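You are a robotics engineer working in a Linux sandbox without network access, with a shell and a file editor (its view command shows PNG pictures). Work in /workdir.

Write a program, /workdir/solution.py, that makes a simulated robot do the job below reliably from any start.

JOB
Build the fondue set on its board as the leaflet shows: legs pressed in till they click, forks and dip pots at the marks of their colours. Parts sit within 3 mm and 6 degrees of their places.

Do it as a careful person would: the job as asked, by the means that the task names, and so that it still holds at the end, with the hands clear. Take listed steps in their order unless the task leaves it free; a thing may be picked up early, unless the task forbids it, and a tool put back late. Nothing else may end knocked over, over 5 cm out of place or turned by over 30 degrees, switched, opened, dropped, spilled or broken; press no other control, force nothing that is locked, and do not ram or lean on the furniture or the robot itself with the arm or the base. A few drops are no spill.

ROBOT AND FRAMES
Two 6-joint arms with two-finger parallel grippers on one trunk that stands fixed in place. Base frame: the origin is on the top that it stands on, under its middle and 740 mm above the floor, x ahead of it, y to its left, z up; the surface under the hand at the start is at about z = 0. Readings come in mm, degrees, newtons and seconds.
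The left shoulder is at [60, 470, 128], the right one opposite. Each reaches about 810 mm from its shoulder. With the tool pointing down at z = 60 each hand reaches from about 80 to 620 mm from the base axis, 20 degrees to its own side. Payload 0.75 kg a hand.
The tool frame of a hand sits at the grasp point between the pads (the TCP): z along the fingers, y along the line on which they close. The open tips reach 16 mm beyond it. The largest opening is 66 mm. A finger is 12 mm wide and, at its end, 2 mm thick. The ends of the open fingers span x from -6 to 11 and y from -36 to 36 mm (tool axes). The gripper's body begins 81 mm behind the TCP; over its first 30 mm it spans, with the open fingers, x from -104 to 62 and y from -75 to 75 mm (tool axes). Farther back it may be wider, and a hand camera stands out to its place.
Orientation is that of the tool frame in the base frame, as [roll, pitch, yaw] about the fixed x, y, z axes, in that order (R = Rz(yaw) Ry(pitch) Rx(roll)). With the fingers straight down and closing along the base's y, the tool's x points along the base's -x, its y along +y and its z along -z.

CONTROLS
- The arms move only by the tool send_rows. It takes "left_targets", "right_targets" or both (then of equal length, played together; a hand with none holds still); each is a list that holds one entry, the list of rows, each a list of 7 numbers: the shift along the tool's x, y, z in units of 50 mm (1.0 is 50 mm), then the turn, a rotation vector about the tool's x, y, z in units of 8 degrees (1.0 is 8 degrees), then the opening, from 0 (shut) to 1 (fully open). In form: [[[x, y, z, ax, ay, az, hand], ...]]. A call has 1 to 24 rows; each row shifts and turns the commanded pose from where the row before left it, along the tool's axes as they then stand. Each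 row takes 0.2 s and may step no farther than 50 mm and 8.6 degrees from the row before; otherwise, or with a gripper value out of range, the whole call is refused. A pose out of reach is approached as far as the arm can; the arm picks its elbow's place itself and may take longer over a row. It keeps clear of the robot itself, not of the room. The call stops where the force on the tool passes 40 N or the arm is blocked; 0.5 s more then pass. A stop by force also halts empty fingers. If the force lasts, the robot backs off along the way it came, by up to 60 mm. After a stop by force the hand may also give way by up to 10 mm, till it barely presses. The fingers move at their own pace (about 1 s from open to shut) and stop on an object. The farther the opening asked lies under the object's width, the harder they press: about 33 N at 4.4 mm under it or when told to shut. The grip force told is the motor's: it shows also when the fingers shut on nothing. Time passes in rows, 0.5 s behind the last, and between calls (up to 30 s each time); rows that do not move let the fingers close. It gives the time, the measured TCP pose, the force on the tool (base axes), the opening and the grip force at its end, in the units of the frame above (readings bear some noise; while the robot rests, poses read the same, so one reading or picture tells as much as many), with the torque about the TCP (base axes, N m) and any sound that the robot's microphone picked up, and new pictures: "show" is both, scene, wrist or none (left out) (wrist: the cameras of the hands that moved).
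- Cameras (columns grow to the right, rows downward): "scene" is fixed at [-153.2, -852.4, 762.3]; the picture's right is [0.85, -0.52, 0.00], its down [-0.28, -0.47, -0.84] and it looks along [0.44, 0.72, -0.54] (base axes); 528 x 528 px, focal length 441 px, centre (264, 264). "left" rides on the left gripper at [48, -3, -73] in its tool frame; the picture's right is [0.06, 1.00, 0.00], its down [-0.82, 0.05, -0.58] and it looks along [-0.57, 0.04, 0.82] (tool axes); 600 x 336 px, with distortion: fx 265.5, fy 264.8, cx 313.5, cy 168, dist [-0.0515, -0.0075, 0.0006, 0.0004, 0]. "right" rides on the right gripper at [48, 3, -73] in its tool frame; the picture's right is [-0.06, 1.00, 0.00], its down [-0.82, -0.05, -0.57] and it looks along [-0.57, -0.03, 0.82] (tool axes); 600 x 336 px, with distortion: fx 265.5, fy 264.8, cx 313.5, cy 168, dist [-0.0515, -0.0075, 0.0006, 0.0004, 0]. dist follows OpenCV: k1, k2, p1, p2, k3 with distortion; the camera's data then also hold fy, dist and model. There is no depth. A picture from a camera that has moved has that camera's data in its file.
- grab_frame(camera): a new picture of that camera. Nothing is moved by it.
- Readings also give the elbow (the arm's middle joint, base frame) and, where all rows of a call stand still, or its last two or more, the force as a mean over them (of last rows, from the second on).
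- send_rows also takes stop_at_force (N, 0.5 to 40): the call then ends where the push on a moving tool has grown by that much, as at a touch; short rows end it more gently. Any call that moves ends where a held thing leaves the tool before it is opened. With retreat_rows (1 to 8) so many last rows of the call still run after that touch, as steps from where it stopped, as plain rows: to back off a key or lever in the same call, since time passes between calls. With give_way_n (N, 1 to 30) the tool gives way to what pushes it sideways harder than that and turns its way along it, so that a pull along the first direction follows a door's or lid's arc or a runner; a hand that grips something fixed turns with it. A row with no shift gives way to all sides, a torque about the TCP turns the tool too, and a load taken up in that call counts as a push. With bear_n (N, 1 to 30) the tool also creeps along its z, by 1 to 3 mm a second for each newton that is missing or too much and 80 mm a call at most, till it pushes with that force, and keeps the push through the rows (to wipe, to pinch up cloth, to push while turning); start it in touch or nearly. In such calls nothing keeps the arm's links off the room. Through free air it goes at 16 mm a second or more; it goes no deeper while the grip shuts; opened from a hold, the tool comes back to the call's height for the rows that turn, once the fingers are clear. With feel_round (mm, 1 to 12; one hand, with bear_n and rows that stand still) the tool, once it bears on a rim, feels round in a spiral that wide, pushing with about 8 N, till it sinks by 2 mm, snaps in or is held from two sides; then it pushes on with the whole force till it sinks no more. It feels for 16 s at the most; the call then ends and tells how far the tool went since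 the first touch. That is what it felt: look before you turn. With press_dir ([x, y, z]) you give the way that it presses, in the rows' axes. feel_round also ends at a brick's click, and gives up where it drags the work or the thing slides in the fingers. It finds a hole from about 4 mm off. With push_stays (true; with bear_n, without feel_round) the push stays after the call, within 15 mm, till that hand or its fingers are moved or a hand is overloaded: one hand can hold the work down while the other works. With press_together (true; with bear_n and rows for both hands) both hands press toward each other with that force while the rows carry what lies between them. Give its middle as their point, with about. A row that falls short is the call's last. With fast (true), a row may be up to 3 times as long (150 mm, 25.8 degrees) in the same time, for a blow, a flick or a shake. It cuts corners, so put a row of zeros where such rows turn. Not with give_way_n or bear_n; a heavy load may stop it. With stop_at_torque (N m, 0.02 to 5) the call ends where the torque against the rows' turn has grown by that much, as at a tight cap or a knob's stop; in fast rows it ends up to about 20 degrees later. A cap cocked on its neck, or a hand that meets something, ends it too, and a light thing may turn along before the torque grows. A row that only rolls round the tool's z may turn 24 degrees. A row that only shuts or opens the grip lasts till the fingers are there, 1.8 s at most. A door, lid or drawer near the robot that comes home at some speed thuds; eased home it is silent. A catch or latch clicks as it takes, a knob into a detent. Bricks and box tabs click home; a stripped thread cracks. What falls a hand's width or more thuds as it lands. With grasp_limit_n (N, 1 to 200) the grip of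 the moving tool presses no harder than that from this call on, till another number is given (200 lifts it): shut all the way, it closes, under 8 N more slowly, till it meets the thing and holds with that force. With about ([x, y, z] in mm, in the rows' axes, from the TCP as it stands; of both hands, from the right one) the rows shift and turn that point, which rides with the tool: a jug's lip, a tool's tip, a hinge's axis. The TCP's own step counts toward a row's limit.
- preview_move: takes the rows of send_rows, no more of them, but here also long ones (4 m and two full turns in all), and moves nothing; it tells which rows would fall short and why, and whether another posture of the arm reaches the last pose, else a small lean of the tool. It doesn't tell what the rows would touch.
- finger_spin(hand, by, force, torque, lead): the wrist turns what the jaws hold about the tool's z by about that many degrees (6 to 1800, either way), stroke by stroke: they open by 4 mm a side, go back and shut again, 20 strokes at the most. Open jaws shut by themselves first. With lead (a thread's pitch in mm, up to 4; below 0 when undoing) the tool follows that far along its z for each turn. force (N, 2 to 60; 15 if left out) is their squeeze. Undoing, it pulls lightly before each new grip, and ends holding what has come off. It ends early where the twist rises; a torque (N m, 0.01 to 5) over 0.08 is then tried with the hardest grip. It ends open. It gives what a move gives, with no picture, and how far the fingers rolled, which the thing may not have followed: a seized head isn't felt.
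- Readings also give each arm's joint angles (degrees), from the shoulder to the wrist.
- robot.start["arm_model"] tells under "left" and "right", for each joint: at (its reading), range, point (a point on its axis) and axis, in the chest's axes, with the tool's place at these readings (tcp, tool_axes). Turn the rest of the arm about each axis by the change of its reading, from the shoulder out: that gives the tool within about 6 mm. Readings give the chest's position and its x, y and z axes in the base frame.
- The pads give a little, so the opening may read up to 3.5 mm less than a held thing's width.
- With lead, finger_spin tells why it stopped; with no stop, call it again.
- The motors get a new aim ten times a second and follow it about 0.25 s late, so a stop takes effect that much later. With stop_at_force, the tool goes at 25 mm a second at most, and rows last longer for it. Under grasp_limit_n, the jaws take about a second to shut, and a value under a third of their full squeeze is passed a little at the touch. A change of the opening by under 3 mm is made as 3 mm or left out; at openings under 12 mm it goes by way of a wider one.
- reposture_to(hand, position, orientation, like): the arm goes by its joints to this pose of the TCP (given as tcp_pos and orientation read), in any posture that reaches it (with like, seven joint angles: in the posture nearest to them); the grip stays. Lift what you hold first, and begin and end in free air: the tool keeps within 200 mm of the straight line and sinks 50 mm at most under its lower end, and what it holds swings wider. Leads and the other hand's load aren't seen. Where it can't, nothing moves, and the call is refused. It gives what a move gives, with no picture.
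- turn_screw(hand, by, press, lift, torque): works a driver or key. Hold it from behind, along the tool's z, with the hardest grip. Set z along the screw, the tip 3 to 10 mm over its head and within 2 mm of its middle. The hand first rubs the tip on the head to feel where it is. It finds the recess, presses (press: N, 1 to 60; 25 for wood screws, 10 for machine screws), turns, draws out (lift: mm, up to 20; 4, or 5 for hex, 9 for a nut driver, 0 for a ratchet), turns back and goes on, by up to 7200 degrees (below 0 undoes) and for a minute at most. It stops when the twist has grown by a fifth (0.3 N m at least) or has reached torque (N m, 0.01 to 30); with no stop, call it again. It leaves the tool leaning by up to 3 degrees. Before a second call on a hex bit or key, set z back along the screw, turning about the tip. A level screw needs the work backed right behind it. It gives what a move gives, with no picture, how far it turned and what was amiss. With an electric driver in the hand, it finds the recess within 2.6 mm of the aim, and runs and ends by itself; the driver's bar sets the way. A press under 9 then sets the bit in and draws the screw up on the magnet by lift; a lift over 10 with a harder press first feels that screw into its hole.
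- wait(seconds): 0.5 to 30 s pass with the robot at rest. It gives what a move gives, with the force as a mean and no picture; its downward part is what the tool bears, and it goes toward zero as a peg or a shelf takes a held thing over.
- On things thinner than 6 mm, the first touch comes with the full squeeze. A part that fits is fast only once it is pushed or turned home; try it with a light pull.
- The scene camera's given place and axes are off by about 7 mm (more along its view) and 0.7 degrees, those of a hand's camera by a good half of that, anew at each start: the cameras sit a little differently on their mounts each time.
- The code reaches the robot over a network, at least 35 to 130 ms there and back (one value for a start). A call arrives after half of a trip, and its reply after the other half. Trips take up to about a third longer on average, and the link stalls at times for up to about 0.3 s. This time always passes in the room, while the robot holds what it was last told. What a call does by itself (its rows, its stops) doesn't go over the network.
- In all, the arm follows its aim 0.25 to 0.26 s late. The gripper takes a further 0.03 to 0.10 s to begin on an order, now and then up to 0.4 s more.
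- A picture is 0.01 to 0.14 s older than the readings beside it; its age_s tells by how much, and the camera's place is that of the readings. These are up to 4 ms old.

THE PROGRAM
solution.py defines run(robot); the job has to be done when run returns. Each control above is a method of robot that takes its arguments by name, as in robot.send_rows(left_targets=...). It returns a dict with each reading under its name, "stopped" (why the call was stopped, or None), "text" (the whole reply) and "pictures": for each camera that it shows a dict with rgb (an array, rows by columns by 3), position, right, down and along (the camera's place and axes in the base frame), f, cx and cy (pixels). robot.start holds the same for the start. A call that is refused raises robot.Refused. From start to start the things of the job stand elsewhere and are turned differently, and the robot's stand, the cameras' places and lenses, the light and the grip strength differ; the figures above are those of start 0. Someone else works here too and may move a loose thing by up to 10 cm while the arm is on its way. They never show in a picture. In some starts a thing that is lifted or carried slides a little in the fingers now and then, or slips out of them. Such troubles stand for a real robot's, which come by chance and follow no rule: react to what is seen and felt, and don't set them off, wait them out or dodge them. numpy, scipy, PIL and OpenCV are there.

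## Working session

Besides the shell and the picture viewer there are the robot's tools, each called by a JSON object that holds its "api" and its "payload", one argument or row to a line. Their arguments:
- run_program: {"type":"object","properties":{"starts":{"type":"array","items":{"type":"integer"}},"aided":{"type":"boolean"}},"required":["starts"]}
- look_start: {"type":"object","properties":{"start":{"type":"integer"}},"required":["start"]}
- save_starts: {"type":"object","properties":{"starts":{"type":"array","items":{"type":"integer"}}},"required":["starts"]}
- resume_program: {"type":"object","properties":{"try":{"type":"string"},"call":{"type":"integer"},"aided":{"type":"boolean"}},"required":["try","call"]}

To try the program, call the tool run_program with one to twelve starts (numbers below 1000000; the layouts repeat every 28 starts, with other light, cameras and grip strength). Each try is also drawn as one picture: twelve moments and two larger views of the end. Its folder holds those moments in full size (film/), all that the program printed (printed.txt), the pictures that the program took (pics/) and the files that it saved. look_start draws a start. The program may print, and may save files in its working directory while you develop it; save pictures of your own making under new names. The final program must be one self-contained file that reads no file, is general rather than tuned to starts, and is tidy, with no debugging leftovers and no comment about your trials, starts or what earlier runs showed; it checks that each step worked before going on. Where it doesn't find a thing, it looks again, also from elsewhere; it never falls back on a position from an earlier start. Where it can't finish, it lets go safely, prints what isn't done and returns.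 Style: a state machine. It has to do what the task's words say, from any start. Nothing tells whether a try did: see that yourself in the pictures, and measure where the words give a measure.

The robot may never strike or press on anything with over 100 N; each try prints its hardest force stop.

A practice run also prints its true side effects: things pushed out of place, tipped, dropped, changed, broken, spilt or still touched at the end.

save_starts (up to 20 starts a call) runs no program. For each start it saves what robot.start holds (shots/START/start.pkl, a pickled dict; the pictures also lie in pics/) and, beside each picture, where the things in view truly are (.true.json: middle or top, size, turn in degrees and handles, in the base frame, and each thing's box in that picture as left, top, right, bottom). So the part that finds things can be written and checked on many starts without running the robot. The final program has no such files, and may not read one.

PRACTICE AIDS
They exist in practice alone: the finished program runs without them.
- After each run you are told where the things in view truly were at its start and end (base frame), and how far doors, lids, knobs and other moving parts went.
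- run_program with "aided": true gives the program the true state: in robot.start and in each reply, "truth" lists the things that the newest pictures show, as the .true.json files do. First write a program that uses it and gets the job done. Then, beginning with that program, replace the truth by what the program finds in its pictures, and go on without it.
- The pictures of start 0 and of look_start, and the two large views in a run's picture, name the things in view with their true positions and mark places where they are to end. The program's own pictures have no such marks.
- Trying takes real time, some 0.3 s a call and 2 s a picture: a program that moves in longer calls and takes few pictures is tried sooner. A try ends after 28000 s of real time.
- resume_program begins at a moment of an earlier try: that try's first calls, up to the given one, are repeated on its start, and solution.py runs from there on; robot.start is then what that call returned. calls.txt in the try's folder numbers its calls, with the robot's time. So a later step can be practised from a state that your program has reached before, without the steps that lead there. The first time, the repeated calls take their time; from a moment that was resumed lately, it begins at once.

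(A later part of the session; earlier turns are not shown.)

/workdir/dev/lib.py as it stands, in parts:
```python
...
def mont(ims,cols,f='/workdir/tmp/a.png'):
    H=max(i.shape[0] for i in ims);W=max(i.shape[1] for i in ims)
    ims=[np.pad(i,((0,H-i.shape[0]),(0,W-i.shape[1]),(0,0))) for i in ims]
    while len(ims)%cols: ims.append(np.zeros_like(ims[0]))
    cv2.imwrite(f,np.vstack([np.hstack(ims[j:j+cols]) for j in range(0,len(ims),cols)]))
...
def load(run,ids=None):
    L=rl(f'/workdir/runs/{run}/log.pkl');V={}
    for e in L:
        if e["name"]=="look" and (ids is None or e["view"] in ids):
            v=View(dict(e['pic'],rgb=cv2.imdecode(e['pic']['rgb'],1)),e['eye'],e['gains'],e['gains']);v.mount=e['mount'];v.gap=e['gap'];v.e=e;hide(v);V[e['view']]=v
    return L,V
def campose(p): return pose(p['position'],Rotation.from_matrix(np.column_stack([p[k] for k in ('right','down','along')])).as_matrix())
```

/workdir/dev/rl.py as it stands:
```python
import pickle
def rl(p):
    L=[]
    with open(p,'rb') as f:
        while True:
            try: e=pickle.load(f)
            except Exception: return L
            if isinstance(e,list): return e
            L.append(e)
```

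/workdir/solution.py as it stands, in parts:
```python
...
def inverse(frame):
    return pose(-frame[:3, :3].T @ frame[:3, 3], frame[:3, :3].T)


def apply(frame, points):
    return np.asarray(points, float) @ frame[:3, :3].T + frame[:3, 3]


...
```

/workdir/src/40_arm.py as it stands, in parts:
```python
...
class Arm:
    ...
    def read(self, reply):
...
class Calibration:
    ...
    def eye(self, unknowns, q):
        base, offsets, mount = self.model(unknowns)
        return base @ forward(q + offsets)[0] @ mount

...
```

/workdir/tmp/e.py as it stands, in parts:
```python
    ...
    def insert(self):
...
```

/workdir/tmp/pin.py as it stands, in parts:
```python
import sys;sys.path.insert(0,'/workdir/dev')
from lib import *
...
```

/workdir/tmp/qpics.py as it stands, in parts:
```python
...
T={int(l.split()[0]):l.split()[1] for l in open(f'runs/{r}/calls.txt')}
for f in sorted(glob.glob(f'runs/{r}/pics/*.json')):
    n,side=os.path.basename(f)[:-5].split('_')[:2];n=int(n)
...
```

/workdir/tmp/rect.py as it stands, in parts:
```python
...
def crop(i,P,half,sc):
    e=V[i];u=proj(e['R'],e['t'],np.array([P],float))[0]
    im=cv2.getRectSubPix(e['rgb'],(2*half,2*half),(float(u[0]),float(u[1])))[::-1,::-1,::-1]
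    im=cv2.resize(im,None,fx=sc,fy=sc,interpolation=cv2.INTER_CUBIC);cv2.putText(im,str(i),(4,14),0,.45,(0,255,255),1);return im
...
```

{"api": "run_program", "payload": {
  "starts": [224,225,226,227,228,229,230,231]
}}

```text
start 224: the program ran to its end; ended at 1052 s after 629 calls; force stops 0; side effects: none; picture: runs/039_start224/film.png
truly, at the start (base frame, mm): red fondue fork middle [304.0, 581.0, 106.0], turned -70.0 degrees; yellow fondue fork middle [338.0, 636.0, 106.0], turned -70.0 degrees; green fondue fork middle [351.0, 598.0, 106.0], turned -70.0 degrees; blue fondue fork middle [244.0, 602.0, 106.0], turned -70.0 degrees; white fondue fork middle [257.0, 564.0, 106.0], turned -70.0 degrees; purple fondue fork middle [291.0, 619.0, 106.0], turned -70.0 degrees; trivet ring middle [233.0, 382.0, 21.0], turned -90.0 degrees; spirit burner middle [73.0, 134.0, 18.0], turned 108.0 degrees; brass snuffer middle [454.0, 390.0, 12.0], turned -90.0 degrees; fondue pot middle [259.0, -430.0, 32.0], turned 173.0 degrees; fondue pot lid middle [588.0, -366.0, 20.0], turned 120.0 degrees; green dip pot middle [457.0, -236.0, 19.0], turned -179.0 degrees; yellow dip pot middle [67.0, -268.0, 19.0], turned 101.0 degrees; blue dip pot middle [340.0, -208.0, 19.0], turned -62.0 degrees; burner stand leg middle [263.0, 519.0, 53.0], turned -70.0 degrees; burner stand leg middle [319.0, 540.0, 53.0], turned -70.0 degrees
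truly, at the end (base frame, mm): red fondue fork middle [271.0, 224.0, 109.0], turned -166.0 degrees; yellow fondue fork middle [321.0, 224.0, 109.0], turned -166.0 degrees; green fondue fork middle [370.0, 225.0, 109.0], turned 120.0 degrees; blue fondue fork middle [271.0, 185.0, 109.0], turned -124.0 degrees; white fondue fork middle [321.0, 184.0, 109.0], turned 135.0 degrees; purple fondue fork middle [370.0, 185.0, 109.0], turned -59.0 degrees; trivet ring middle [320.0, 50.0, 96.0], turned 30.0 degrees; spirit burner middle [320.0, 49.0, 29.0], turned 108.0 degrees; brass snuffer middle [320.0, 50.0, 52.0], turned -117.0 degrees; fondue pot middle [350.0, 51.0, 124.0], turned -90.0 degrees; fondue pot lid middle [319.0, 51.0, 168.0], turned 179.0 degrees; green dip pot middle [253.0, -104.0, 30.0], turned 151.0 degrees; yellow dip pot middle [319.0, -104.0, 30.0], turned 41.0 degrees; blue dip pot middle [389.0, -105.0, 30.0], turned -71.0 degrees; burner stand leg middle [287.0, 107.0, 56.0], turned -143.0 degrees; burner stand leg middle [287.0, -7.0, 56.0], turned 120.0 degrees

start 225: the program ran to its end; ended at 1134 s after 695 calls; force stops 0; side effects: none; picture: runs/039_start225/film.png
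truly, at the start (base frame, mm): red fondue fork middle [276.0, 640.0, 106.0], turned -98.0 degrees; yellow fondue fork middle [330.0, 673.0, 106.0], turned -98.0 degrees; green fondue fork middle [325.0, 633.0, 106.0], turned -98.0 degrees; blue fondue fork middle [231.0, 686.0, 106.0], turned -98.0 degrees; white fondue fork middle [226.0, 647.0, 106.0], turned -98.0 degrees; purple fondue fork middle [281.0, 680.0, 106.0], turned -98.0 degrees; trivet ring middle [292.0, 453.0, 21.0], turned -93.0 degrees; spirit burner middle [431.0, 464.0, 18.0], turned -174.0 degrees; brass snuffer middle [495.0, 613.0, 12.0], turned -170.0 degrees; fondue pot middle [222.0, -385.0, 32.0], turned -166.0 degrees; fondue pot lid middle [446.0, -375.0, 20.0], turned 46.0 degrees; green dip pot middle [466.0, -177.0, 19.0], turned -143.0 degrees; blue dip pot middle [246.0, -178.0, 19.0], turned 137.0 degrees; burner stand leg middle [210.0, 604.0, 53.0], turned -98.0 degrees; burner stand leg middle [270.0, 596.0, 53.0], turned -98.0 degrees; burner stand leg middle [329.0, 588.0, 53.0], turned -98.0 degrees
truly, at the end (base frame, mm): red fondue fork middle [271.0, 324.0, 109.0], turned 151.0 degrees; yellow fondue fork middle [321.0, 324.0, 109.0], turned 150.0 degrees; green fondue fork middle [371.0, 324.0, 109.0], turned 108.0 degrees; blue fondue fork middle [271.0, 284.0, 109.0], turned 180.0 degrees; white fondue fork middle [321.0, 284.0, 109.0], turned 135.0 degrees; purple fondue fork middle [371.0, 284.0, 109.0], turned 121.0 degrees; trivet ring middle [320.0, 150.0, 96.0], turned 150.0 degrees; spirit burner middle [320.0, 149.0, 29.0], turned 144.0 degrees; fondue pot middle [350.0, 150.0, 124.0], turned -90.0 degrees; fondue pot lid middle [320.0, 149.0, 168.0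], turned 151.0 degrees; green dip pot middle [253.0, -5.0, 30.0], turned -143.0 degrees; yellow dip pot middle [321.0, -5.0, 30.0], turned -163.0 degrees; blue dip pot middle [389.0, -6.0, 30.0], turned 148.0 degrees; burner stand leg middle [287.0, 93.0, 56.0], turned 131.0 degrees; fork drying rack middle [276.0, 642.0, 64.0], turned -98.0 degrees; ring rest middle [292.0, 453.0, 9.0], turned -93.0 degrees

start 226: the program ran to its end; ended at 1115 s after 700 calls; force stops 0; side effects: none; picture: runs/039_start226/film.png
truly, at the start (base frame, mm): red fondue fork middle [326.0, 616.0, 106.0], turned -90.0 degrees; yellow fondue fork middle [376.0, 656.0, 106.0], turned -90.0 degrees; green fondue fork middle [376.0, 616.0, 106.0], turned -90.0 degrees; blue fondue fork middle [276.0, 657.0, 106.0], turned -90.0 degrees; white fondue fork middle [276.0, 617.0, 106.0], turned -90.0 degrees; purple fondue fork middle [326.0, 656.0, 106.0], turned -90.0 degrees; trivet ring middle [274.0, 458.0, 21.0], turned -92.0 degrees; spirit burner middle [607.0, 508.0, 18.0], turned -86.0 degrees; fondue pot middle [223.0, -339.0, 32.0], turned 6.0 degrees; fondue pot lid middle [548.0, -239.0, 20.0], turned 82.0 degrees; green dip pot middle [414.0, -160.0, 19.0], turned -27.0 degrees; yellow dip pot middle [188.0, -168.0, 19.0], turned 67.0 degrees; blue dip pot middle [330.0, -131.0, 19.0], turned -99.0 degrees; burner stand leg middle [266.0, 573.0, 53.0], turned -90.0 degrees; burner stand leg middle [326.0, 572.0, 53.0], turned -90.0 degrees; burner stand leg middle [386.0, 572.0, 53.0], turned -90.0 degrees
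truly, at the end (base frame, mm): red fondue fork middle [271.0, 324.0, 109.0], turned 135.0 degrees; yellow fondue fork middle [320.0, 325.0, 109.0], turned 134.0 degrees; green fondue fork middle [371.0, 324.0, 109.0], turned 119.0 degrees; blue fondue fork middle [271.0, 286.0, 109.0], turned -165.0 degrees; white fondue fork middle [321.0, 284.0, 109.0], turned 150.0 degrees; purple fondue fork middle [371.0, 284.0, 109.0], turned 135.0 degrees; trivet ring middle [321.0, 150.0, 96.0], turned 150.0 degrees; spirit burner middle [321.0, 150.0, 29.0], turned -145.0 degrees; fondue pot middle [349.0, 149.0, 124.0], turned -91.0 degrees; fondue pot lid middle [320.0, 149.0, 168.0], turned 174.0 degrees; green dip pot middle [253.0, -5.0, 30.0], turned -9.0 degrees; yellow dip pot middle [321.0, -5.0, 30.0], turned 38.0 degrees; blue dip pot middle [388.0, -4.0, 30.0], turned -99.0 degrees; burner stand leg middle [287.0, 93.0, 56.0], turned 115.0 degrees; fork drying rack middle [323.0, 618.0, 64.0], turned -90.0 degrees; ring rest middle [274.0, 458.0, 9.0], turned -92.0 degrees

start 227: the program ran to its end; ended at 982 s after 608 calls; force stops 0; side effects: none; picture: runs/039_start227/film.png
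truly, at the start (base frame, mm): red fondue fork middle [352.0, 565.0, 106.0], turned -77.0 degrees; yellow fondue fork middle [392.0, 615.0, 106.0], turned -77.0 degrees; green fondue fork middle [401.0, 576.0, 106.0], turned -77.0 degrees; blue fondue fork middle [295.0, 593.0, 106.0], turned -77.0 degrees; white fondue fork middle [303.0, 554.0, 106.0], turned -77.0 degrees; purple fondue fork middle [343.0, 604.0, 106.0], turned -77.0 degrees; trivet ring middle [301.0, 354.0, 21.0], turned -99.0 degrees; spirit burner middle [518.0, 425.0, 18.0], turned -83.0 degrees; brass snuffer middle [518.0, 192.0, 12.0], turned 18.0 degrees; fondue pot middle [254.0, -467.0, 32.0], turned -4.0 degrees; fondue pot lid middle [432.0, -352.0, 20.0], turned -2.0 degrees; green dip pot middle [474.0, -223.0, 19.0], turned -112.0 degrees; yellow dip pot middle [100.0, -270.0, 19.0], turned 40.0 degrees; blue dip pot middle [380.0, -214.0, 19.0], turned 165.0 degrees; burner stand leg middle [303.0, 509.0, 53.0], turned -77.0 degrees; burner stand leg middle [362.0, 522.0, 53.0], turned -77.0 degrees
truly, at the end (base frame, mm): red fondue fork middle [270.0, 224.0, 109.0], turned 165.0 degrees; yellow fondue fork middle [320.0, 224.0, 109.0], turned 150.0 degrees; green fondue fork middle [371.0, 224.0, 109.0], turned 113.0 degrees; blue fondue fork middle [270.0, 184.0, 109.0], turned -149.0 degrees; white fondue fork middle [321.0, 184.0, 109.0], turned 179.0 degrees; purple fondue fork middle [371.0, 185.0, 109.0], turned -22.0 degrees; trivet ring middle [320.0, 51.0, 96.0], turned 150.0 degrees; spirit burner middle [320.0, 49.0, 29.0], turned -145.0 degrees; fondue pot middle [349.0, 51.0, 124.0], turned -89.0 degrees; fondue pot lid middle [319.0, 51.0, 168.0], turned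 60.0 degrees; green dip pot middle [253.0, -105.0, 30.0], turned -142.0 degrees; yellow dip pot middle [320.0, -106.0, 30.0], turned -1.0 degrees; blue dip pot middle [387.0, -104.0, 30.0], turned 165.0 degrees; burner stand leg middle [287.0, 107.0, 56.0], turned -131.0 degrees; burner stand leg middle [287.0, -7.0, 56.0], turned 126.0 degrees; burner stand leg middle [386.0, 50.0, 56.0], turned 165.0 degrees

start 228: the program ran to its end; ended at 1241 s after 789 calls; force stops 0; side effects: none; picture: runs/039_start228/film.png
truly, at the start (base frame, mm): red fondue fork middle [287.0, 319.0, 106.0], turned -90.0 degrees; yellow fondue fork middle [337.0, 359.0, 106.0], turned -90.0 degrees; green fondue fork middle [337.0, 319.0, 106.0], turned -90.0 degrees; blue fondue fork middle [237.0, 359.0, 106.0], turned -90.0 degrees; white fondue fork middle [237.0, 319.0, 106.0], turned -90.0 degrees; purple fondue fork middle [287.0, 359.0, 106.0], turned -90.0 degrees; trivet ring middle [245.0, 152.0, 21.0], turned -98.0 degrees; spirit burner middle [473.0, 336.0, 18.0], turned 93.0 degrees; brass snuffer middle [417.0, 492.0, 12.0], turned 12.0 degrees; fondue pot middle [285.0, -584.0, 32.0], turned -2.0 degrees; fondue pot lid middle [551.0, -611.0, 20.0], turned -72.0 degrees; green dip pot middle [418.0, -464.0, 19.0], turned -110.0 degrees; yellow dip pot middle [149.0, -268.0, 19.0], turned 111.0 degrees; blue dip pot middle [314.0, -406.0, 19.0], turned -66.0 degrees; burner stand leg middle [226.0, 275.0, 53.0], turned -90.0 degrees; burner stand leg middle [286.0, 275.0, 53.0], turned -90.0 degrees
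truly, at the end (base frame, mm): red fondue fork middle [271.0, 25.0, 109.0], turned -105.0 degrees; yellow fondue fork middle [320.0, 25.0, 109.0], turned -120.0 degrees; green fondue fork middle [371.0, 25.0, 109.0], turned 120.0 degrees; blue fondue fork middle [270.0, -15.0, 109.0], turned -136.0 degrees; white fondue fork middle [320.0, -15.0, 109.0], turned 165.0 degrees; purple fondue fork middle [371.0, -15.0, 109.0], turned -60.0 degrees; trivet ring middle [320.0, -150.0, 96.0], turned -90.0 degrees; spirit burner middle [321.0, -149.0, 29.0], turned 19.0 degrees; fondue pot middle [350.0, -150.0, 124.0], turned -90.0 degrees; fondue pot lid middle [321.0, -148.0, 168.0], turned -9.0 degrees; green dip pot middle [253.0, -304.0, 30.0], turned -121.0 degrees; yellow dip pot middle [321.0, -305.0, 30.0], turned 65.0 degrees; blue dip pot middle [389.0, -304.0, 30.0], turned -41.0 degrees; burner stand leg middle [287.0, -207.0, 56.0], turned 86.0 degrees; burner stand leg middle [386.0, -150.0, 56.0], turned 130.0 degrees; fork drying rack middle [283.0, 322.0, 64.0], turned -90.0 degrees

start 229: the program ran to its end; ended at 1158 s after 684 calls; force stops 0; side effects: none; picture: runs/039_start229/film.png
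truly, at the start (base frame, mm): red fondue fork middle [234.0, 650.0, 106.0], turned -68.0 degrees; yellow fondue fork middle [265.0, 706.0, 106.0], turned -68.0 degrees; green fondue fork middle [281.0, 669.0, 106.0], turned -68.0 degrees; blue fondue fork middle [173.0, 668.0, 106.0], turned -68.0 degrees; white fondue fork middle [188.0, 631.0, 106.0], turned -68.0 degrees; purple fondue fork middle [219.0, 687.0, 106.0], turned -68.0 degrees; trivet ring middle [307.0, 455.0, 21.0], turned -87.0 degrees; spirit burner middle [531.0, 680.0, 18.0], turned -144.0 degrees; brass snuffer middle [539.0, 347.0, 12.0], turned 3.0 degrees; fondue pot middle [177.0, -278.0, 32.0], turned 169.0 degrees; fondue pot lid middle [544.0, -296.0, 20.0], turned -177.0 degrees; green dip pot middle [479.0, -91.0, 19.0], turned -84.0 degrees; yellow dip pot middle [349.0, -115.0, 19.0], turned -82.0 degrees; blue dip pot middle [365.0, -196.0, 19.0], turned 109.0 degrees; burner stand leg middle [196.0, 586.0, 53.0], turned -68.0 degrees; burner stand leg middle [251.0, 609.0, 53.0], turned -68.0 degrees
truly, at the end (base frame, mm): red fondue fork middle [271.0, 324.0, 109.0], turned -180.0 degrees; yellow fondue fork middle [321.0, 325.0, 109.0], turned 180.0 degrees; green fondue fork middle [370.0, 325.0, 109.0], turned 120.0 degrees; blue fondue fork middle [270.0, 284.0, 109.0], turned -148.0 degrees; white fondue fork middle [319.0, 285.0, 109.0], turned 135.0 degrees; purple fondue fork middle [371.0, 286.0, 109.0], turned 123.0 degrees; trivet ring middle [320.0, 150.0, 96.0], turned 150.0 degrees; fondue pot middle [348.0, 149.0, 124.0], turned -89.0 degrees; fondue pot lid middle [321.0, 149.0, 168.0], turned -101.0 degrees; green dip pot middle [253.0, -5.0, 30.0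], turned -118.0 degrees; yellow dip pot middle [321.0, -5.0, 30.0], turned -81.0 degrees; blue dip pot middle [389.0, -4.0, 30.0], turned 128.0 degrees; burner stand leg middle [287.0, 207.0, 56.0], turned -167.0 degrees; fork drying rack middle [233.0, 651.0, 64.0], turned -68.0 degrees; ring rest middle [306.0, 455.0, 9.0], turned -87.0 degrees; fondue board middle [320.0, 150.0, 66.0], turned -90.0 degrees
Trouble with the pot: not where it was.

start 230: the program ran to its end; ended at 1215 s after 746 calls; force stops 0; side effects: none; picture: runs/039_start230/film.png
truly, at the start (base frame, mm): red fondue fork middle [272.0, 365.0, 106.0], turned -59.0 degrees; yellow fondue fork middle [294.0, 425.0, 106.0], turned -59.0 degrees; green fondue fork middle [315.0, 390.0, 106.0], turned -59.0 degrees; blue fondue fork middle [208.0, 374.0, 106.0], turned -59.0 degrees; white fondue fork middle [229.0, 339.0, 106.0], turned -59.0 degrees; purple fondue fork middle [251.0, 399.0, 106.0], turned -59.0 degrees; trivet ring middle [264.0, 157.0, 21.0], turned -85.0 degrees; spirit burner middle [471.0, 393.0, 18.0], turned -40.0 degrees; brass snuffer middle [425.0, 197.0, 12.0], turned 130.0 degrees; fondue pot middle [201.0, -599.0, 32.0], turned 80.0 degrees; fondue pot lid middle [580.0, -528.0, 20.0], turned -122.0 degrees; green dip pot middle [419.0, -461.0, 19.0], turned -115.0 degrees; yellow dip pot middle [42.0, -280.0, 19.0], turned -97.0 degrees; blue dip pot middle [261.0, -463.0, 19.0], turned 179.0 degrees; burner stand leg middle [242.0, 296.0, 53.0], turned -59.0 degrees; burner stand leg middle [294.0, 327.0, 53.0], turned -59.0 degrees
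truly, at the end (base frame, mm): red fondue fork middle [270.0, 25.0, 109.0], turned -90.0 degrees; yellow fondue fork middle [320.0, 24.0, 109.0], turned -105.0 degrees; green fondue fork middle [371.0, 24.0, 109.0], turned 120.0 degrees; blue fondue fork middle [271.0, -16.0, 109.0], turned -89.0 degrees; white fondue fork middle [321.0, -15.0, 109.0], turned 166.0 degrees; purple fondue fork middle [370.0, -16.0, 109.0], turned -61.0 degrees; trivet ring middle [320.0, -150.0, 96.0], turned -90.0 degrees; spirit burner middle [320.0, -150.0, 29.0], turned 107.0 degrees; fondue pot middle [350.0, -150.0, 124.0], turned -90.0 degrees; fondue pot lid middle [322.0, -150.0, 168.0], turned -64.0 degrees; green dip pot middle [253.0, -306.0, 30.0], turned -128.0 degrees; yellow dip pot middle [320.0, -305.0, 30.0], turned -175.0 degrees; blue dip pot middle [388.0, -305.0, 30.0], turned -138.0 degrees; burner stand leg middle [287.0, -207.0, 56.0], turned 119.0 degrees; burner stand leg middle [386.0, -150.0, 56.0], turned 140.0 degrees; fork drying rack middle [273.0, 367.0, 64.0], turned -60.0 degrees
Trouble with the burner: not seated.

start 231: the program ran to its end; ended at 1214 s after 772 calls; force stops 0; side effects: none; picture: runs/039_start231/film.png
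truly, at the start (base frame, mm): red fondue fork middle [267.0, 368.0, 106.0], turned -61.0 degrees; yellow fondue fork middle [291.0, 427.0, 106.0], turned -61.0 degrees; green fondue fork middle [311.0, 392.0, 106.0], turned -61.0 degrees; blue fondue fork middle [204.0, 378.0, 106.0], turned -61.0 degrees; white fondue fork middle [223.0, 343.0, 106.0], turned -61.0 degrees; purple fondue fork middle [247.0, 402.0, 106.0], turned -61.0 degrees; trivet ring middle [199.0, 167.0, 21.0], turned -85.0 degrees; spirit burner middle [338.0, 186.0, 18.0], turned -64.0 degrees; brass snuffer middle [498.0, 131.0, 12.0], turned 8.0 degrees; fondue pot middle [326.0, -584.0, 32.0], turned 179.0 degrees; fondue pot lid middle [558.0, -553.0, 20.0], turned 136.0 degrees; green dip pot middle [489.0, -331.0, 19.0], turned 162.0 degrees; yellow dip pot middle [130.0, -335.0, 19.0], turned -85.0 degrees; blue dip pot middle [401.0, -430.0, 19.0], turned -62.0 degrees; burner stand leg middle [236.0, 300.0, 53.0], turned -61.0 degrees; burner stand leg middle [288.0, 329.0, 53.0], turned -61.0 degrees
truly, at the end (base frame, mm): red fondue fork middle [270.0, 24.0, 109.0], turned -90.0 degrees; yellow fondue fork middle [321.0, 24.0, 109.0], turned -105.0 degrees; green fondue fork middle [370.0, 24.0, 109.0], turned 120.0 degrees; blue fondue fork middle [270.0, -16.0, 109.0], turned -90.0 degrees; white fondue fork middle [320.0, -16.0, 109.0], turned 165.0 degrees; purple fondue fork middle [371.0, -16.0, 109.0], turned -60.0 degrees; trivet ring middle [320.0, -150.0, 96.0], turned -90.0 degrees; spirit burner middle [320.0, -150.0, 29.0], turned -120.0 degrees; fondue pot middle [350.0, -150.0, 124.0], turned -90.0 degrees; fondue pot lid middle [320.0, -149.0, 168.0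], turned -167.0 degrees; green dip pot middle [253.0, -305.0, 30.0], turned 166.0 degrees; yellow dip pot middle [320.0, -304.0, 30.0], turned 160.0 degrees; blue dip pot middle [388.0, -305.0, 30.0], turned 10.0 degrees; burner stand leg middle [287.0, -207.0, 56.0], turned 120.0 degrees; burner stand leg middle [386.0, -150.0, 56.0], turned 117.0 degrees; fork drying rack middle [266.0, 369.0, 64.0], turned -61.0 degrees
Trouble with the snuffer: not seated.
```

```bash
cd /workdir && export OMP_NUM_THREADS=1 OPENBLAS_NUM_THREADS=1 && cmp solution.py tmp/final_v3.py && echo same && cat > tmp/under.py <<'E'
"""under.py RUN...: for each run, the last picture that looks at the stand from above before the pot is on it"""
import sys,json,re;sys.path.insert(0,'/workdir/dev')
from lib import *
ims=[]
for a in sys.argv[1:]:
    r,cx,cy=a.split(':');c=np.array([float(cx),float(cy),60.]);best=None
    for f in sorted(glob.glob(f'runs/{r}/pics/*.json'),key=lambda f:int(os.path.basename(f).split('_')[0])):
        if 'scene' in f or 'true' in f: continue
        p=json.load(open(f));eye=campose(p);loc=apply(inverse(eye),c)
        if not 100<loc[2]<420: continue
        u=loc[:2]/loc[2]*265+(313,168)
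        if not(170<u[0]<460 and 50<u[1]<230): continue
        im=cv2.imread(f[:-5]+'.png');h=int(265*105/loc[2]);crop=cv2.resize(cv2.getRectSubPix(im,(2*h,2*h),tuple(map(float,u))),(300,300),interpolation=cv2.INTER_CUBIC)
        b,g,rr=np.moveaxis(crop.astype(float),-1,0)
        red=((rr>1.9*g)&(rr>1.9*b)&(b>.6*g)&(rr>90)).mean()
        if red>.12 and best is not None and int(os.path.basename(f).split('_')[0])>300: break
        if red<.04: best=(crop[::-1,::-1].copy(),os.path.basename(f)[:-5])
    cv2.putText(best[0],r[-3:]+' '+best[1],(4,14),0,.5,(0,255,255),1);ims.append(best[0])
mont(ims,4)
E
python3 tmp/under.py 039_start224:320:50 039_start225:320:150 039_start226:320:150 039_start227:320:50 039_start228:320:-150 039_start229:320:150 039_start230:320:-150 039_start231:320:-150
```

```text
same
```

View /workdir/tmp/a.png

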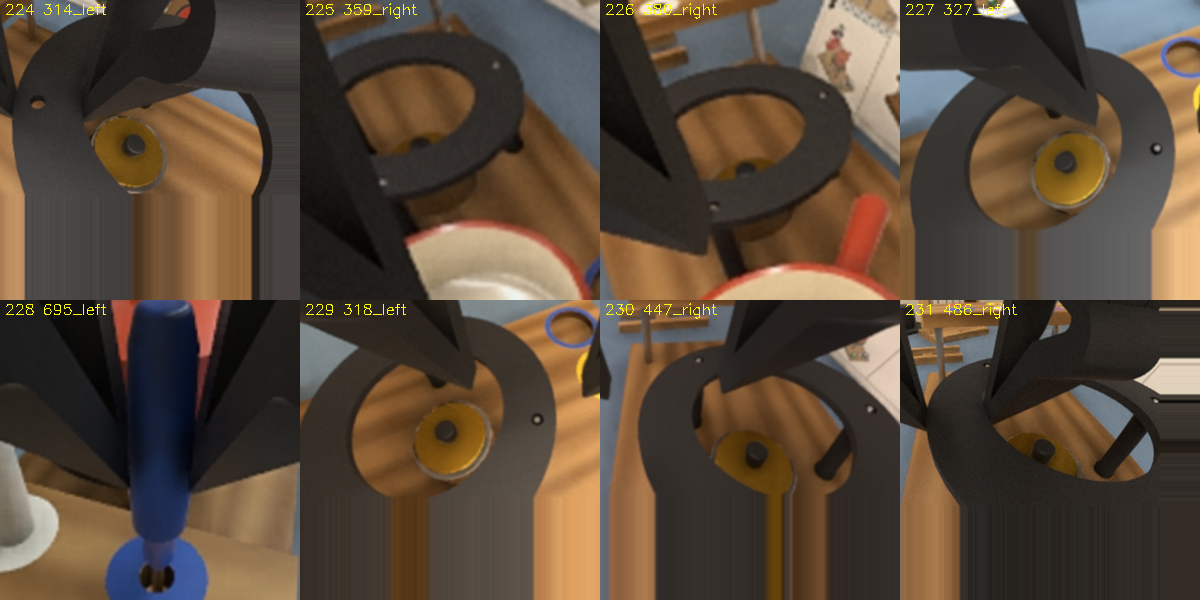

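```bash
cd /workdir && export OMP_NUM_THREADS=1 OPENBLAS_NUM_THREADS=1 && python3 - <<'E'
s=open('tmp/under.py').read()
a=s.index("        b,g,rr=");b=s.index("    cv2.putText(best")
s=s[:a]+'''        b,g,rr=np.moveaxis(crop[100:200,100:200].astype(float),-1,0)
        brass=((g>2.6*b)&(g>.55*rr)&(rr>1.1*g+10)).mean()
        b,g,rr=np.moveaxis(crop.astype(float),-1,0)
        if best is not None and ((rr>1.9*g)&(rr>1.9*b)&(b>.6*g)&(rr>90)).mean()>.15: break
        if brass>.08 and np.hypot(*(eye[:2,3]-c[:2]))<200: best=(crop[::-1,::-1].copy(),os.path.basename(f)[:-5])
'''+s[b:]
open('tmp/under.py','w').write(s.replace('50<u[1]<230','15<u[1]<260'))
E
python3 tmp/under.py 039_start228:320:-150 039_start231:320:-150 039_start225:320:150 039_start226:320:150; cp tmp/a.png tmp/b.png
```

```text
(no output)
```

View /workdir/tmp/b.png

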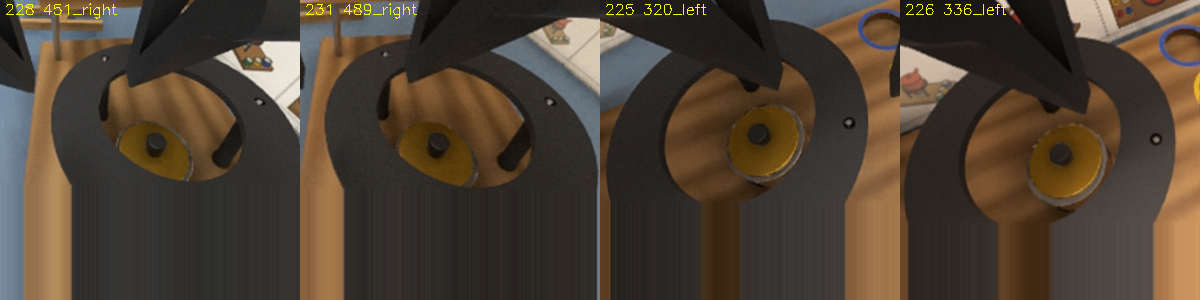

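{"api": "run_program", "payload": {
  "starts": [232,233,234,235,236,237,238,239]
}}

```text
start 232: the program ran to its end; ended at 1137 s after 670 calls; force stops 0; side effects: none; picture: runs/040_start232/film.png
truly, at the start (base frame, mm): red fondue fork middle [394.0, 648.0, 106.0], turned -89.0 degrees; yellow fondue fork middle [444.0, 689.0, 106.0], turned -89.0 degrees; green fondue fork middle [444.0, 649.0, 106.0], turned -89.0 degrees; blue fondue fork middle [344.0, 688.0, 106.0], turned -89.0 degrees; white fondue fork middle [344.0, 648.0, 106.0], turned -89.0 degrees; purple fondue fork middle [394.0, 688.0, 106.0], turned -89.0 degrees; trivet ring middle [283.0, 449.0, 21.0], turned -83.0 degrees; spirit burner middle [493.0, 371.0, 18.0], turned -49.0 degrees; brass snuffer middle [447.0, 470.0, 12.0], turned 78.0 degrees; fondue pot middle [209.0, -296.0, 32.0], turned -8.0 degrees; fondue pot lid middle [576.0, -199.0, 20.0], turned -174.0 degrees; green dip pot middle [421.0, -141.0, 19.0], turned -9.0 degrees; yellow dip pot middle [176.0, -105.0, 19.0], turned 165.0 degrees; blue dip pot middle [293.0, -122.0, 19.0], turned -102.0 degrees; burner stand leg middle [334.0, 604.0, 53.0], turned -89.0 degrees; burner stand leg middle [394.0, 604.0, 53.0], turned -89.0 degrees
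truly, at the end (base frame, mm): red fondue fork middle [269.0, 325.0, 109.0], turned 135.0 degrees; yellow fondue fork middle [320.0, 325.0, 109.0], turned 135.0 degrees; green fondue fork middle [371.0, 324.0, 109.0], turned 124.0 degrees; blue fondue fork middle [271.0, 286.0, 109.0], turned -165.0 degrees; white fondue fork middle [320.0, 285.0, 109.0], turned 150.0 degrees; purple fondue fork middle [370.0, 285.0, 109.0], turned 151.0 degrees; trivet ring middle [320.0, 150.0, 96.0], turned 150.0 degrees; fondue pot middle [350.0, 150.0, 124.0], turned -90.0 degrees; fondue pot lid middle [321.0, 151.0, 168.0], turned -128.0 degrees; green dip pot middle [253.0, -6.0, 30.0], turned -39.0 degrees; yellow dip pot middle [321.0, -6.0, 30.0], turned 139.0 degrees; blue dip pot middle [389.0, -4.0, 30.0], turned -98.0 degrees; burner stand leg middle [287.0, 207.0, 56.0], turned -135.0 degrees; ring rest middle [283.0, 449.0, 9.0], turned -83.0 degrees; fork drying rack middle [393.0, 650.0, 64.0], turned -89.0 degrees; fondue board middle [320.0, 150.0, 66.0], turned -90.0 degrees
Stopped in CARRY: stopped in row 6 (left hand): the held thing left the tool; the commanded pose is now the measured one
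Trouble with the lid: stopped.

start 233: the program ran to its end; ended at 1008 s after 609 calls; force stops 0; side effects: none; picture: runs/040_start233/film.png
truly, at the start (base frame, mm): red fondue fork middle [452.0, 439.0, 106.0], turned -82.0 degrees; yellow fondue fork middle [496.0, 486.0, 106.0], turned -82.0 degrees; green fondue fork middle [502.0, 447.0, 106.0], turned -82.0 degrees; blue fondue fork middle [397.0, 472.0, 106.0], turned -82.0 degrees; white fondue fork middle [403.0, 432.0, 106.0], turned -82.0 degrees; purple fondue fork middle [446.0, 479.0, 106.0], turned -82.0 degrees; trivet ring middle [299.0, 262.0, 21.0], turned -92.0 degrees; spirit burner middle [474.0, 251.0, 18.0], turned -63.0 degrees; brass snuffer middle [145.0, 181.0, 12.0], turned 18.0 degrees; fondue pot middle [280.0, -498.0, 32.0], turned -174.0 degrees; fondue pot lid middle [458.0, -520.0, 20.0], turned 179.0 degrees; green dip pot middle [576.0, -357.0, 19.0], turned -102.0 degrees; yellow dip pot middle [169.0, -316.0, 19.0], turned -96.0 degrees; blue dip pot middle [427.0, -306.0, 19.0], turned -61.0 degrees; burner stand leg middle [399.0, 387.0, 53.0], turned -82.0 degrees; burner stand leg middle [459.0, 396.0, 53.0], turned -82.0 degrees
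truly, at the end (base frame, mm): red fondue fork middle [271.0, 125.0, 109.0], turned -150.0 degrees; yellow fondue fork middle [320.0, 125.0, 109.0], turned -166.0 degrees; green fondue fork middle [371.0, 125.0, 109.0], turned 120.0 degrees; blue fondue fork middle [270.0, 84.0, 109.0], turned -120.0 degrees; white fondue fork middle [321.0, 84.0, 109.0], turned 165.0 degrees; purple fondue fork middle [370.0, 84.0, 109.0], turned -60.0 degrees; trivet ring middle [321.0, -50.0, 96.0], turned -90.0 degrees; spirit burner middle [320.0, -51.0, 29.0], turned -76.0 degrees; brass snuffer middle [320.0, -50.0, 52.0], turned 32.0 degrees; fondue pot middle [349.0, -52.0, 124.0], turned -92.0 degrees; fondue pot lid middle [320.0, -50.0, 168.0], turned -121.0 degrees; green dip pot middle [252.0, -205.0, 30.0], turned -110.0 degrees; yellow dip pot middle [320.0, -205.0, 30.0], turned -110.0 degrees; blue dip pot middle [388.0, -205.0, 30.0], turned -35.0 degrees; burner stand leg middle [287.0, 7.0, 56.0], turned -140.0 degrees; burner stand leg middle [287.0, -107.0, 56.0], turned 107.0 degrees

start 234: the program ran to its end; ended at 1166 s after 682 calls; force stops 0; side effects: none; picture: runs/040_start234/film.png
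truly, at the start (base frame, mm): red fondue fork middle [393.0, 426.0, 106.0], turned -92.0 degrees; yellow fondue fork middle [445.0, 464.0, 106.0], turned -92.0 degrees; green fondue fork middle [443.0, 424.0, 106.0], turned -92.0 degrees; blue fondue fork middle [345.0, 468.0, 106.0], turned -92.0 degrees; white fondue fork middle [343.0, 428.0, 106.0], turned -92.0 degrees; purple fondue fork middle [395.0, 466.0, 106.0], turned -92.0 degrees; trivet ring middle [162.0, 258.0, 21.0], turned -101.0 degrees; spirit burner middle [284.0, 593.0, 18.0], turned -76.0 degrees; brass snuffer middle [429.0, 283.0, 12.0], turned -39.0 degrees; fondue pot middle [298.0, -533.0, 32.0], turned -108.0 degrees; fondue pot lid middle [586.0, -435.0, 20.0], turned 49.0 degrees; green dip pot middle [448.0, -314.0, 19.0], turned -103.0 degrees; yellow dip pot middle [86.0, -210.0, 19.0], turned -163.0 degrees; blue dip pot middle [319.0, -362.0, 19.0], turned -89.0 degrees; burner stand leg middle [331.0, 384.0, 53.0], turned -92.0 degrees; burner stand leg middle [391.0, 382.0, 53.0], turned -92.0 degrees
truly, at the end (base frame, mm): red fondue fork middle [271.0, 124.0, 109.0], turned 166.0 degrees; yellow fondue fork middle [321.0, 124.0, 109.0], turned 166.0 degrees; green fondue fork middle [371.0, 124.0, 109.0], turned 120.0 degrees; blue fondue fork middle [270.0, 84.0, 109.0], turned -164.0 degrees; white fondue fork middle [321.0, 84.0, 109.0], turned 165.0 degrees; purple fondue fork middle [371.0, 84.0, 109.0], turned -44.0 degrees; trivet ring middle [320.0, -50.0, 96.0], turned -90.0 degrees; spirit burner middle [321.0, -49.0, 29.0], turned 166.0 degrees; brass snuffer middle [320.0, -49.0, 52.0], turned -160.0 degrees; fondue pot middle [348.0, -48.0, 124.0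], turned -88.0 degrees; fondue pot lid middle [320.0, -50.0, 168.0], turned 108.0 degrees; green dip pot middle [252.0, -204.0, 30.0], turned -90.0 degrees; yellow dip pot middle [320.0, -205.0, 30.0], turned 167.0 degrees; blue dip pot middle [388.0, -204.0, 30.0], turned -49.0 degrees; burner stand leg middle [287.0, 7.0, 56.0], turned -132.0 degrees; burner stand leg middle [287.0, -107.0, 56.0], turned 136.0 degrees
Trouble with the snuffer: not seated.

start 235: the program ran to its end; ended at 1199 s after 706 calls; force stops 0; side effects: none; picture: runs/040_start235/film.png
truly, at the start (base frame, mm): red fondue fork middle [349.0, 629.0, 106.0], turned -92.0 degrees; yellow fondue fork middle [400.0, 667.0, 106.0], turned -92.0 degrees; green fondue fork middle [399.0, 628.0, 106.0], turned -92.0 degrees; blue fondue fork middle [300.0, 670.0, 106.0], turned -92.0 degrees; white fondue fork middle [299.0, 630.0, 106.0], turned -92.0 degrees; purple fondue fork middle [350.0, 669.0, 106.0], turned -92.0 degrees; trivet ring middle [324.0, 456.0, 21.0], turned -92.0 degrees; spirit burner middle [459.0, 406.0, 18.0], turned -168.0 degrees; brass snuffer middle [157.0, 684.0, 12.0], turned -70.0 degrees; fondue pot middle [227.0, -273.0, 32.0], turned -124.0 degrees; fondue pot lid middle [564.0, -283.0, 20.0], turned -115.0 degrees; green dip pot middle [501.0, -87.0, 19.0], turned -160.0 degrees; yellow dip pot middle [89.0, -63.0, 19.0], turned 18.0 degrees; blue dip pot middle [254.0, -118.0, 19.0], turned -84.0 degrees; burner stand leg middle [287.0, 587.0, 53.0], turned -92.0 degrees; burner stand leg middle [347.0, 585.0, 53.0], turned -92.0 degrees
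truly, at the end (base frame, mm): red fondue fork middle [270.0, 324.0, 109.0], turned 151.0 degrees; yellow fondue fork middle [321.0, 325.0, 109.0], turned 151.0 degrees; green fondue fork middle [370.0, 325.0, 109.0], turned 120.0 degrees; blue fondue fork middle [270.0, 285.0, 109.0], turned -180.0 degrees; white fondue fork middle [320.0, 285.0, 109.0], turned 135.0 degrees; purple fondue fork middle [370.0, 285.0, 109.0], turned 136.0 degrees; trivet ring middle [320.0, 150.0, 96.0], turned 150.0 degrees; fondue pot middle [350.0, 149.0, 124.0], turned -89.0 degrees; fondue pot lid middle [321.0, 148.0, 168.0], turned -12.0 degrees; green dip pot middle [253.0, -5.0, 30.0], turned 168.0 degrees; yellow dip pot middle [321.0, -5.0, 30.0], turned -56.0 degrees; blue dip pot middle [388.0, -6.0, 30.0], turned -92.0 degrees; fork drying rack middle [348.0, 631.0, 64.0], turned -91.0 degrees; ring rest middle [324.0, 456.0, 9.0], turned -92.0 degrees; fondue board middle [320.0, 150.0, 66.0], turned -90.0 degrees
Trouble with the snuffer: not where it was.

start 236: the program ran to its end; ended at 1118 s after 696 calls; force stops 0; side effects: none; picture: runs/040_start236/film.png
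truly, at the start (base frame, mm): red fondue fork middle [414.0, 464.0, 106.0], turned -73.0 degrees; yellow fondue fork middle [450.0, 517.0, 106.0], turned -73.0 degrees; green fondue fork middle [462.0, 478.0, 106.0], turned -73.0 degrees; blue fondue fork middle [355.0, 488.0, 106.0], turned -73.0 degrees; white fondue fork middle [366.0, 450.0, 106.0], turned -73.0 degrees; purple fondue fork middle [403.0, 502.0, 106.0], turned -73.0 degrees; trivet ring middle [263.0, 261.0, 21.0], turned -99.0 degrees; spirit burner middle [553.0, 238.0, 18.0], turned 6.0 degrees; brass snuffer middle [420.0, 217.0, 12.0], turned -8.0 degrees; fondue pot middle [347.0, -522.0, 32.0], turned -164.0 degrees; fondue pot lid middle [542.0, -407.0, 20.0], turned -62.0 degrees; green dip pot middle [521.0, -236.0, 19.0], turned -73.0 degrees; yellow dip pot middle [168.0, -311.0, 19.0], turned 88.0 degrees; blue dip pot middle [347.0, -311.0, 19.0], turned 178.0 degrees; burner stand leg middle [369.0, 405.0, 53.0], turned -73.0 degrees; burner stand leg middle [427.0, 422.0, 53.0], turned -73.0 degrees
truly, at the end (base frame, mm): red fondue fork middle [270.0, 124.0, 109.0], turned -169.0 degrees; yellow fondue fork middle [320.0, 125.0, 109.0], turned -179.0 degrees; green fondue fork middle [371.0, 125.0, 109.0], turned -75.0 degrees; blue fondue fork middle [271.0, 85.0, 109.0], turned -135.0 degrees; white fondue fork middle [321.0, 84.0, 109.0], turned 164.0 degrees; purple fondue fork middle [371.0, 85.0, 109.0], turned -45.0 degrees; trivet ring middle [320.0, -51.0, 96.0], turned -90.0 degrees; spirit burner middle [320.0, -50.0, 29.0], turned -52.0 degrees; brass snuffer middle [321.0, -49.0, 52.0], turned 66.0 degrees; fondue pot middle [348.0, -49.0, 124.0], turned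 -89.0 degrees; fondue pot lid middle [321.0, -50.0, 168.0], turned -17.0 degrees; green dip pot middle [253.0, -205.0, 30.0], turned -123.0 degrees; yellow dip pot middle [320.0, -206.0, 30.0], turned 57.0 degrees; blue dip pot middle [387.0, -204.0, 30.0], turned -177.0 degrees; burner stand leg middle [287.0, 7.0, 56.0], turned -138.0 degrees; burner stand leg middle [287.0, -107.0, 56.0], turned 114.0 degrees
Trouble with the snuffer: not seated.
Trouble with the pot: not seated.
Trouble with the pot: not seated.

start 237: the program ran to its end; ended at 1107 s after 687 calls; force stops 0; side effects: none; picture: runs/040_start237/film.png
truly, at the start (base frame, mm): red fondue fork middle [367.0, 466.0, 106.0], turned -112.0 degrees; yellow fondue fork middle [428.0, 485.0, 106.0], turned -112.0 degrees; green fondue fork middle [413.0, 447.0, 106.0], turned -112.0 degrees; blue fondue fork middle [335.0, 522.0, 106.0], turned -112.0 degrees; white fondue fork middle [320.0, 485.0, 106.0], turned -112.0 degrees; purple fondue fork middle [382.0, 503.0, 106.0], turned -112.0 degrees; trivet ring middle [138.0, 258.0, 21.0], turned -97.0 degrees; spirit burner middle [379.0, 222.0, 18.0], turned 160.0 degrees; brass snuffer middle [563.0, 294.0, 12.0], turned -153.0 degrees; fondue pot middle [254.0, -527.0, 32.0], turned 113.0 degrees; fondue pot lid middle [499.0, -473.0, 20.0], turned -89.0 degrees; green dip pot middle [342.0, -358.0, 19.0], turned 29.0 degrees; yellow dip pot middle [74.0, -290.0, 19.0], turned -151.0 degrees; blue dip pot middle [195.0, -321.0, 19.0], turned 25.0 degrees; burner stand leg middle [295.0, 447.0, 53.0], turned -112.0 degrees; burner stand leg middle [350.0, 425.0, 53.0], turned -112.0 degrees
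truly, at the end (base frame, mm): red fondue fork middle [220.0, 124.0, 109.0], turned 166.0 degrees; yellow fondue fork middle [269.0, 124.0, 109.0], turned 167.0 degrees; green fondue fork middle [321.0, 125.0, 109.0], turned 104.0 degrees; blue fondue fork middle [220.0, 85.0, 109.0], turned -144.0 degrees; white fondue fork middle [270.0, 84.0, 109.0], turned 135.0 degrees; purple fondue fork middle [320.0, 84.0, 109.0], turned 134.0 degrees; trivet ring middle [271.0, -50.0, 96.0], turned -90.0 degrees; spirit burner middle [269.0, -50.0, 29.0], turned 147.0 degrees; brass snuffer middle [268.0, -50.0, 52.0], turned 163.0 degrees; fondue pot middle [301.0, -49.0, 124.0], turned -90.0 degrees; fondue pot lid middle [270.0, -50.0, 168.0], turned -30.0 degrees; green dip pot middle [203.0, -204.0, 30.0], turned 33.0 degrees; yellow dip pot middle [271.0, -205.0, 30.0], turned 179.0 degrees; blue dip pot middle [338.0, -205.0, 30.0], turned 46.0 degrees; burner stand leg middle [237.0, 7.0, 56.0], turned -136.0 degrees; burner stand leg middle [237.0, -107.0, 56.0], turned 108.0 degrees

start 238: the program ran to its end; ended at 1182 s after 747 calls; force stops 0; side effects: none; picture: runs/040_start238/film.png
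truly, at the start (base frame, mm): red fondue fork middle [235.0, 678.0, 106.0], turned -86.0 degrees; yellow fondue fork middle [283.0, 722.0, 106.0], turned -86.0 degrees; green fondue fork middle [285.0, 682.0, 106.0], turned -86.0 degrees; blue fondue fork middle [183.0, 715.0, 106.0], turned -86.0 degrees; white fondue fork middle [185.0, 675.0, 106.0], turned -86.0 degrees; purple fondue fork middle [233.0, 718.0, 106.0], turned -86.0 degrees; trivet ring middle [246.0, 507.0, 21.0], turned -91.0 degrees; spirit burner middle [434.0, 203.0, 18.0], turned -125.0 degrees; brass snuffer middle [519.0, 555.0, 12.0], turned -36.0 degrees; fondue pot middle [130.0, -273.0, 32.0], turned 46.0 degrees; fondue pot lid middle [456.0, -198.0, 20.0], turned -177.0 degrees; green dip pot middle [301.0, -114.0, 19.0], turned -88.0 degrees; yellow dip pot middle [81.0, -93.0, 19.0], turned -149.0 degrees; blue dip pot middle [218.0, -79.0, 19.0], turned 161.0 degrees; burner stand leg middle [178.0, 631.0, 53.0], turned -86.0 degrees; burner stand leg middle [238.0, 634.0, 53.0], turned -86.0 degrees
truly, at the end (base frame, mm): red fondue fork middle [220.0, 374.0, 109.0], turned 120.0 degrees; yellow fondue fork middle [270.0, 375.0, 109.0], turned 120.0 degrees; green fondue fork middle [321.0, 374.0, 109.0], turned 120.0 degrees; blue fondue fork middle [221.0, 334.0, 109.0], turned 165.0 degrees; white fondue fork middle [270.0, 335.0, 109.0], turned 164.0 degrees; purple fondue fork middle [321.0, 335.0, 109.0], turned 150.0 degrees; trivet ring middle [269.0, 200.0, 96.0], turned 150.0 degrees; spirit burner middle [270.0, 199.0, 29.0], turned -155.0 degrees; fondue pot middle [299.0, 201.0, 124.0], turned -89.0 degrees; fondue pot lid middle [271.0, 199.0, 168.0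], turned -75.0 degrees; green dip pot middle [202.0, 45.0, 30.0], turned -118.0 degrees; yellow dip pot middle [270.0, 45.0, 30.0], turned 151.0 degrees; blue dip pot middle [338.0, 44.0, 30.0], turned 153.0 degrees; burner stand leg middle [237.0, 143.0, 56.0], turned 133.0 degrees; ring rest middle [246.0, 507.0, 9.0], turned -91.0 degrees; fork drying rack middle [236.0, 681.0, 64.0], turned -86.0 degrees
Trouble with the pot: not seated.
Trouble with the blue dip pot: not where it was.

start 239: the program ran to its end; ended at 885 s after 480 calls; force stops 0; side effects: none; picture: runs/040_start239/film.png
truly, at the start (base frame, mm): red fondue fork middle [287.0, 646.0, 106.0], turned -70.0 degrees; yellow fondue fork middle [320.0, 700.0, 106.0], turned -70.0 degrees; green fondue fork middle [334.0, 663.0, 106.0], turned -70.0 degrees; blue fondue fork middle [226.0, 666.0, 106.0], turned -70.0 degrees; white fondue fork middle [240.0, 629.0, 106.0], turned -70.0 degrees; purple fondue fork middle [273.0, 683.0, 106.0], turned -70.0 degrees; trivet ring middle [323.0, 458.0, 21.0], turned -93.0 degrees; spirit burner middle [492.0, 292.0, 18.0], turned -111.0 degrees; brass snuffer middle [493.0, 602.0, 12.0], turned -161.0 degrees; fondue pot middle [205.0, -318.0, 32.0], turned -178.0 degrees; fondue pot lid middle [583.0, -261.0, 20.0], turned -178.0 degrees; green dip pot middle [366.0, -187.0, 19.0], turned -55.0 degrees; yellow dip pot middle [153.0, -73.0, 19.0], turned -180.0 degrees; blue dip pot middle [252.0, -151.0, 19.0], turned 38.0 degrees; burner stand leg middle [246.0, 584.0, 53.0], turned -70.0 degrees; burner stand leg middle [302.0, 604.0, 53.0], turned -70.0 degrees
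truly, at the end (base frame, mm): red fondue fork middle [287.0, 646.0, 106.0], turned -70.0 degrees; yellow fondue fork middle [320.0, 700.0, 106.0], turned -70.0 degrees; green fondue fork middle [334.0, 663.0, 106.0], turned -70.0 degrees; blue fondue fork middle [226.0, 666.0, 106.0], turned -70.0 degrees; white fondue fork middle [240.0, 629.0, 106.0], turned -70.0 degrees; purple fondue fork middle [273.0, 683.0, 106.0], turned -70.0 degrees; trivet ring middle [392.0, 212.0, 80.0], turned 158.0 degrees; spirit burner middle [319.0, 149.0, 29.0], turned -16.0 degrees; brass snuffer middle [318.0, 148.0, 52.0], turned 121.0 degrees; fondue pot middle [205.0, -318.0, 32.0], turned -178.0 degrees; fondue pot lid middle [583.0, -261.0, 20.0], turned -178.0 degrees; green dip pot middle [366.0, -187.0, 19.0], turned -55.0 degrees; yellow dip pot middle [153.0, -73.0, 19.0], turned -180.0 degrees; blue dip pot middle [252.0, -151.0, 19.0], turned 38.0 degrees; burner stand leg middle [287.0, 207.0, 56.0], turned -139.0 degrees; burner stand leg middle [287.0, 93.0, 56.0], turned 124.0 degrees
Trouble with the trivet ring: it doesn't go down.
Stopped in CARRY: stopped in row 14 (left hand): the held thing left the tool; the commanded pose is now the measured one
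Trouble with the trivet ring: stopped.
Not done: the trivet ring isn't in its place.
Not done: the pot isn't in its place.
Not done: the lid isn't in its place.
Not done: the blue dip pot isn't in its place.
Not done: the yellow dip pot isn't in its place.
Not done: the green dip pot isn't in its place.
Not done: the purple fork isn't in its place.
Not done: the white fork isn't in its place.
Not done: the blue fork isn't in its place.
Not done: the green fork isn't in its place.
Not done: the yellow fork isn't in its place.
Not done: the red fork isn't in its place.
```

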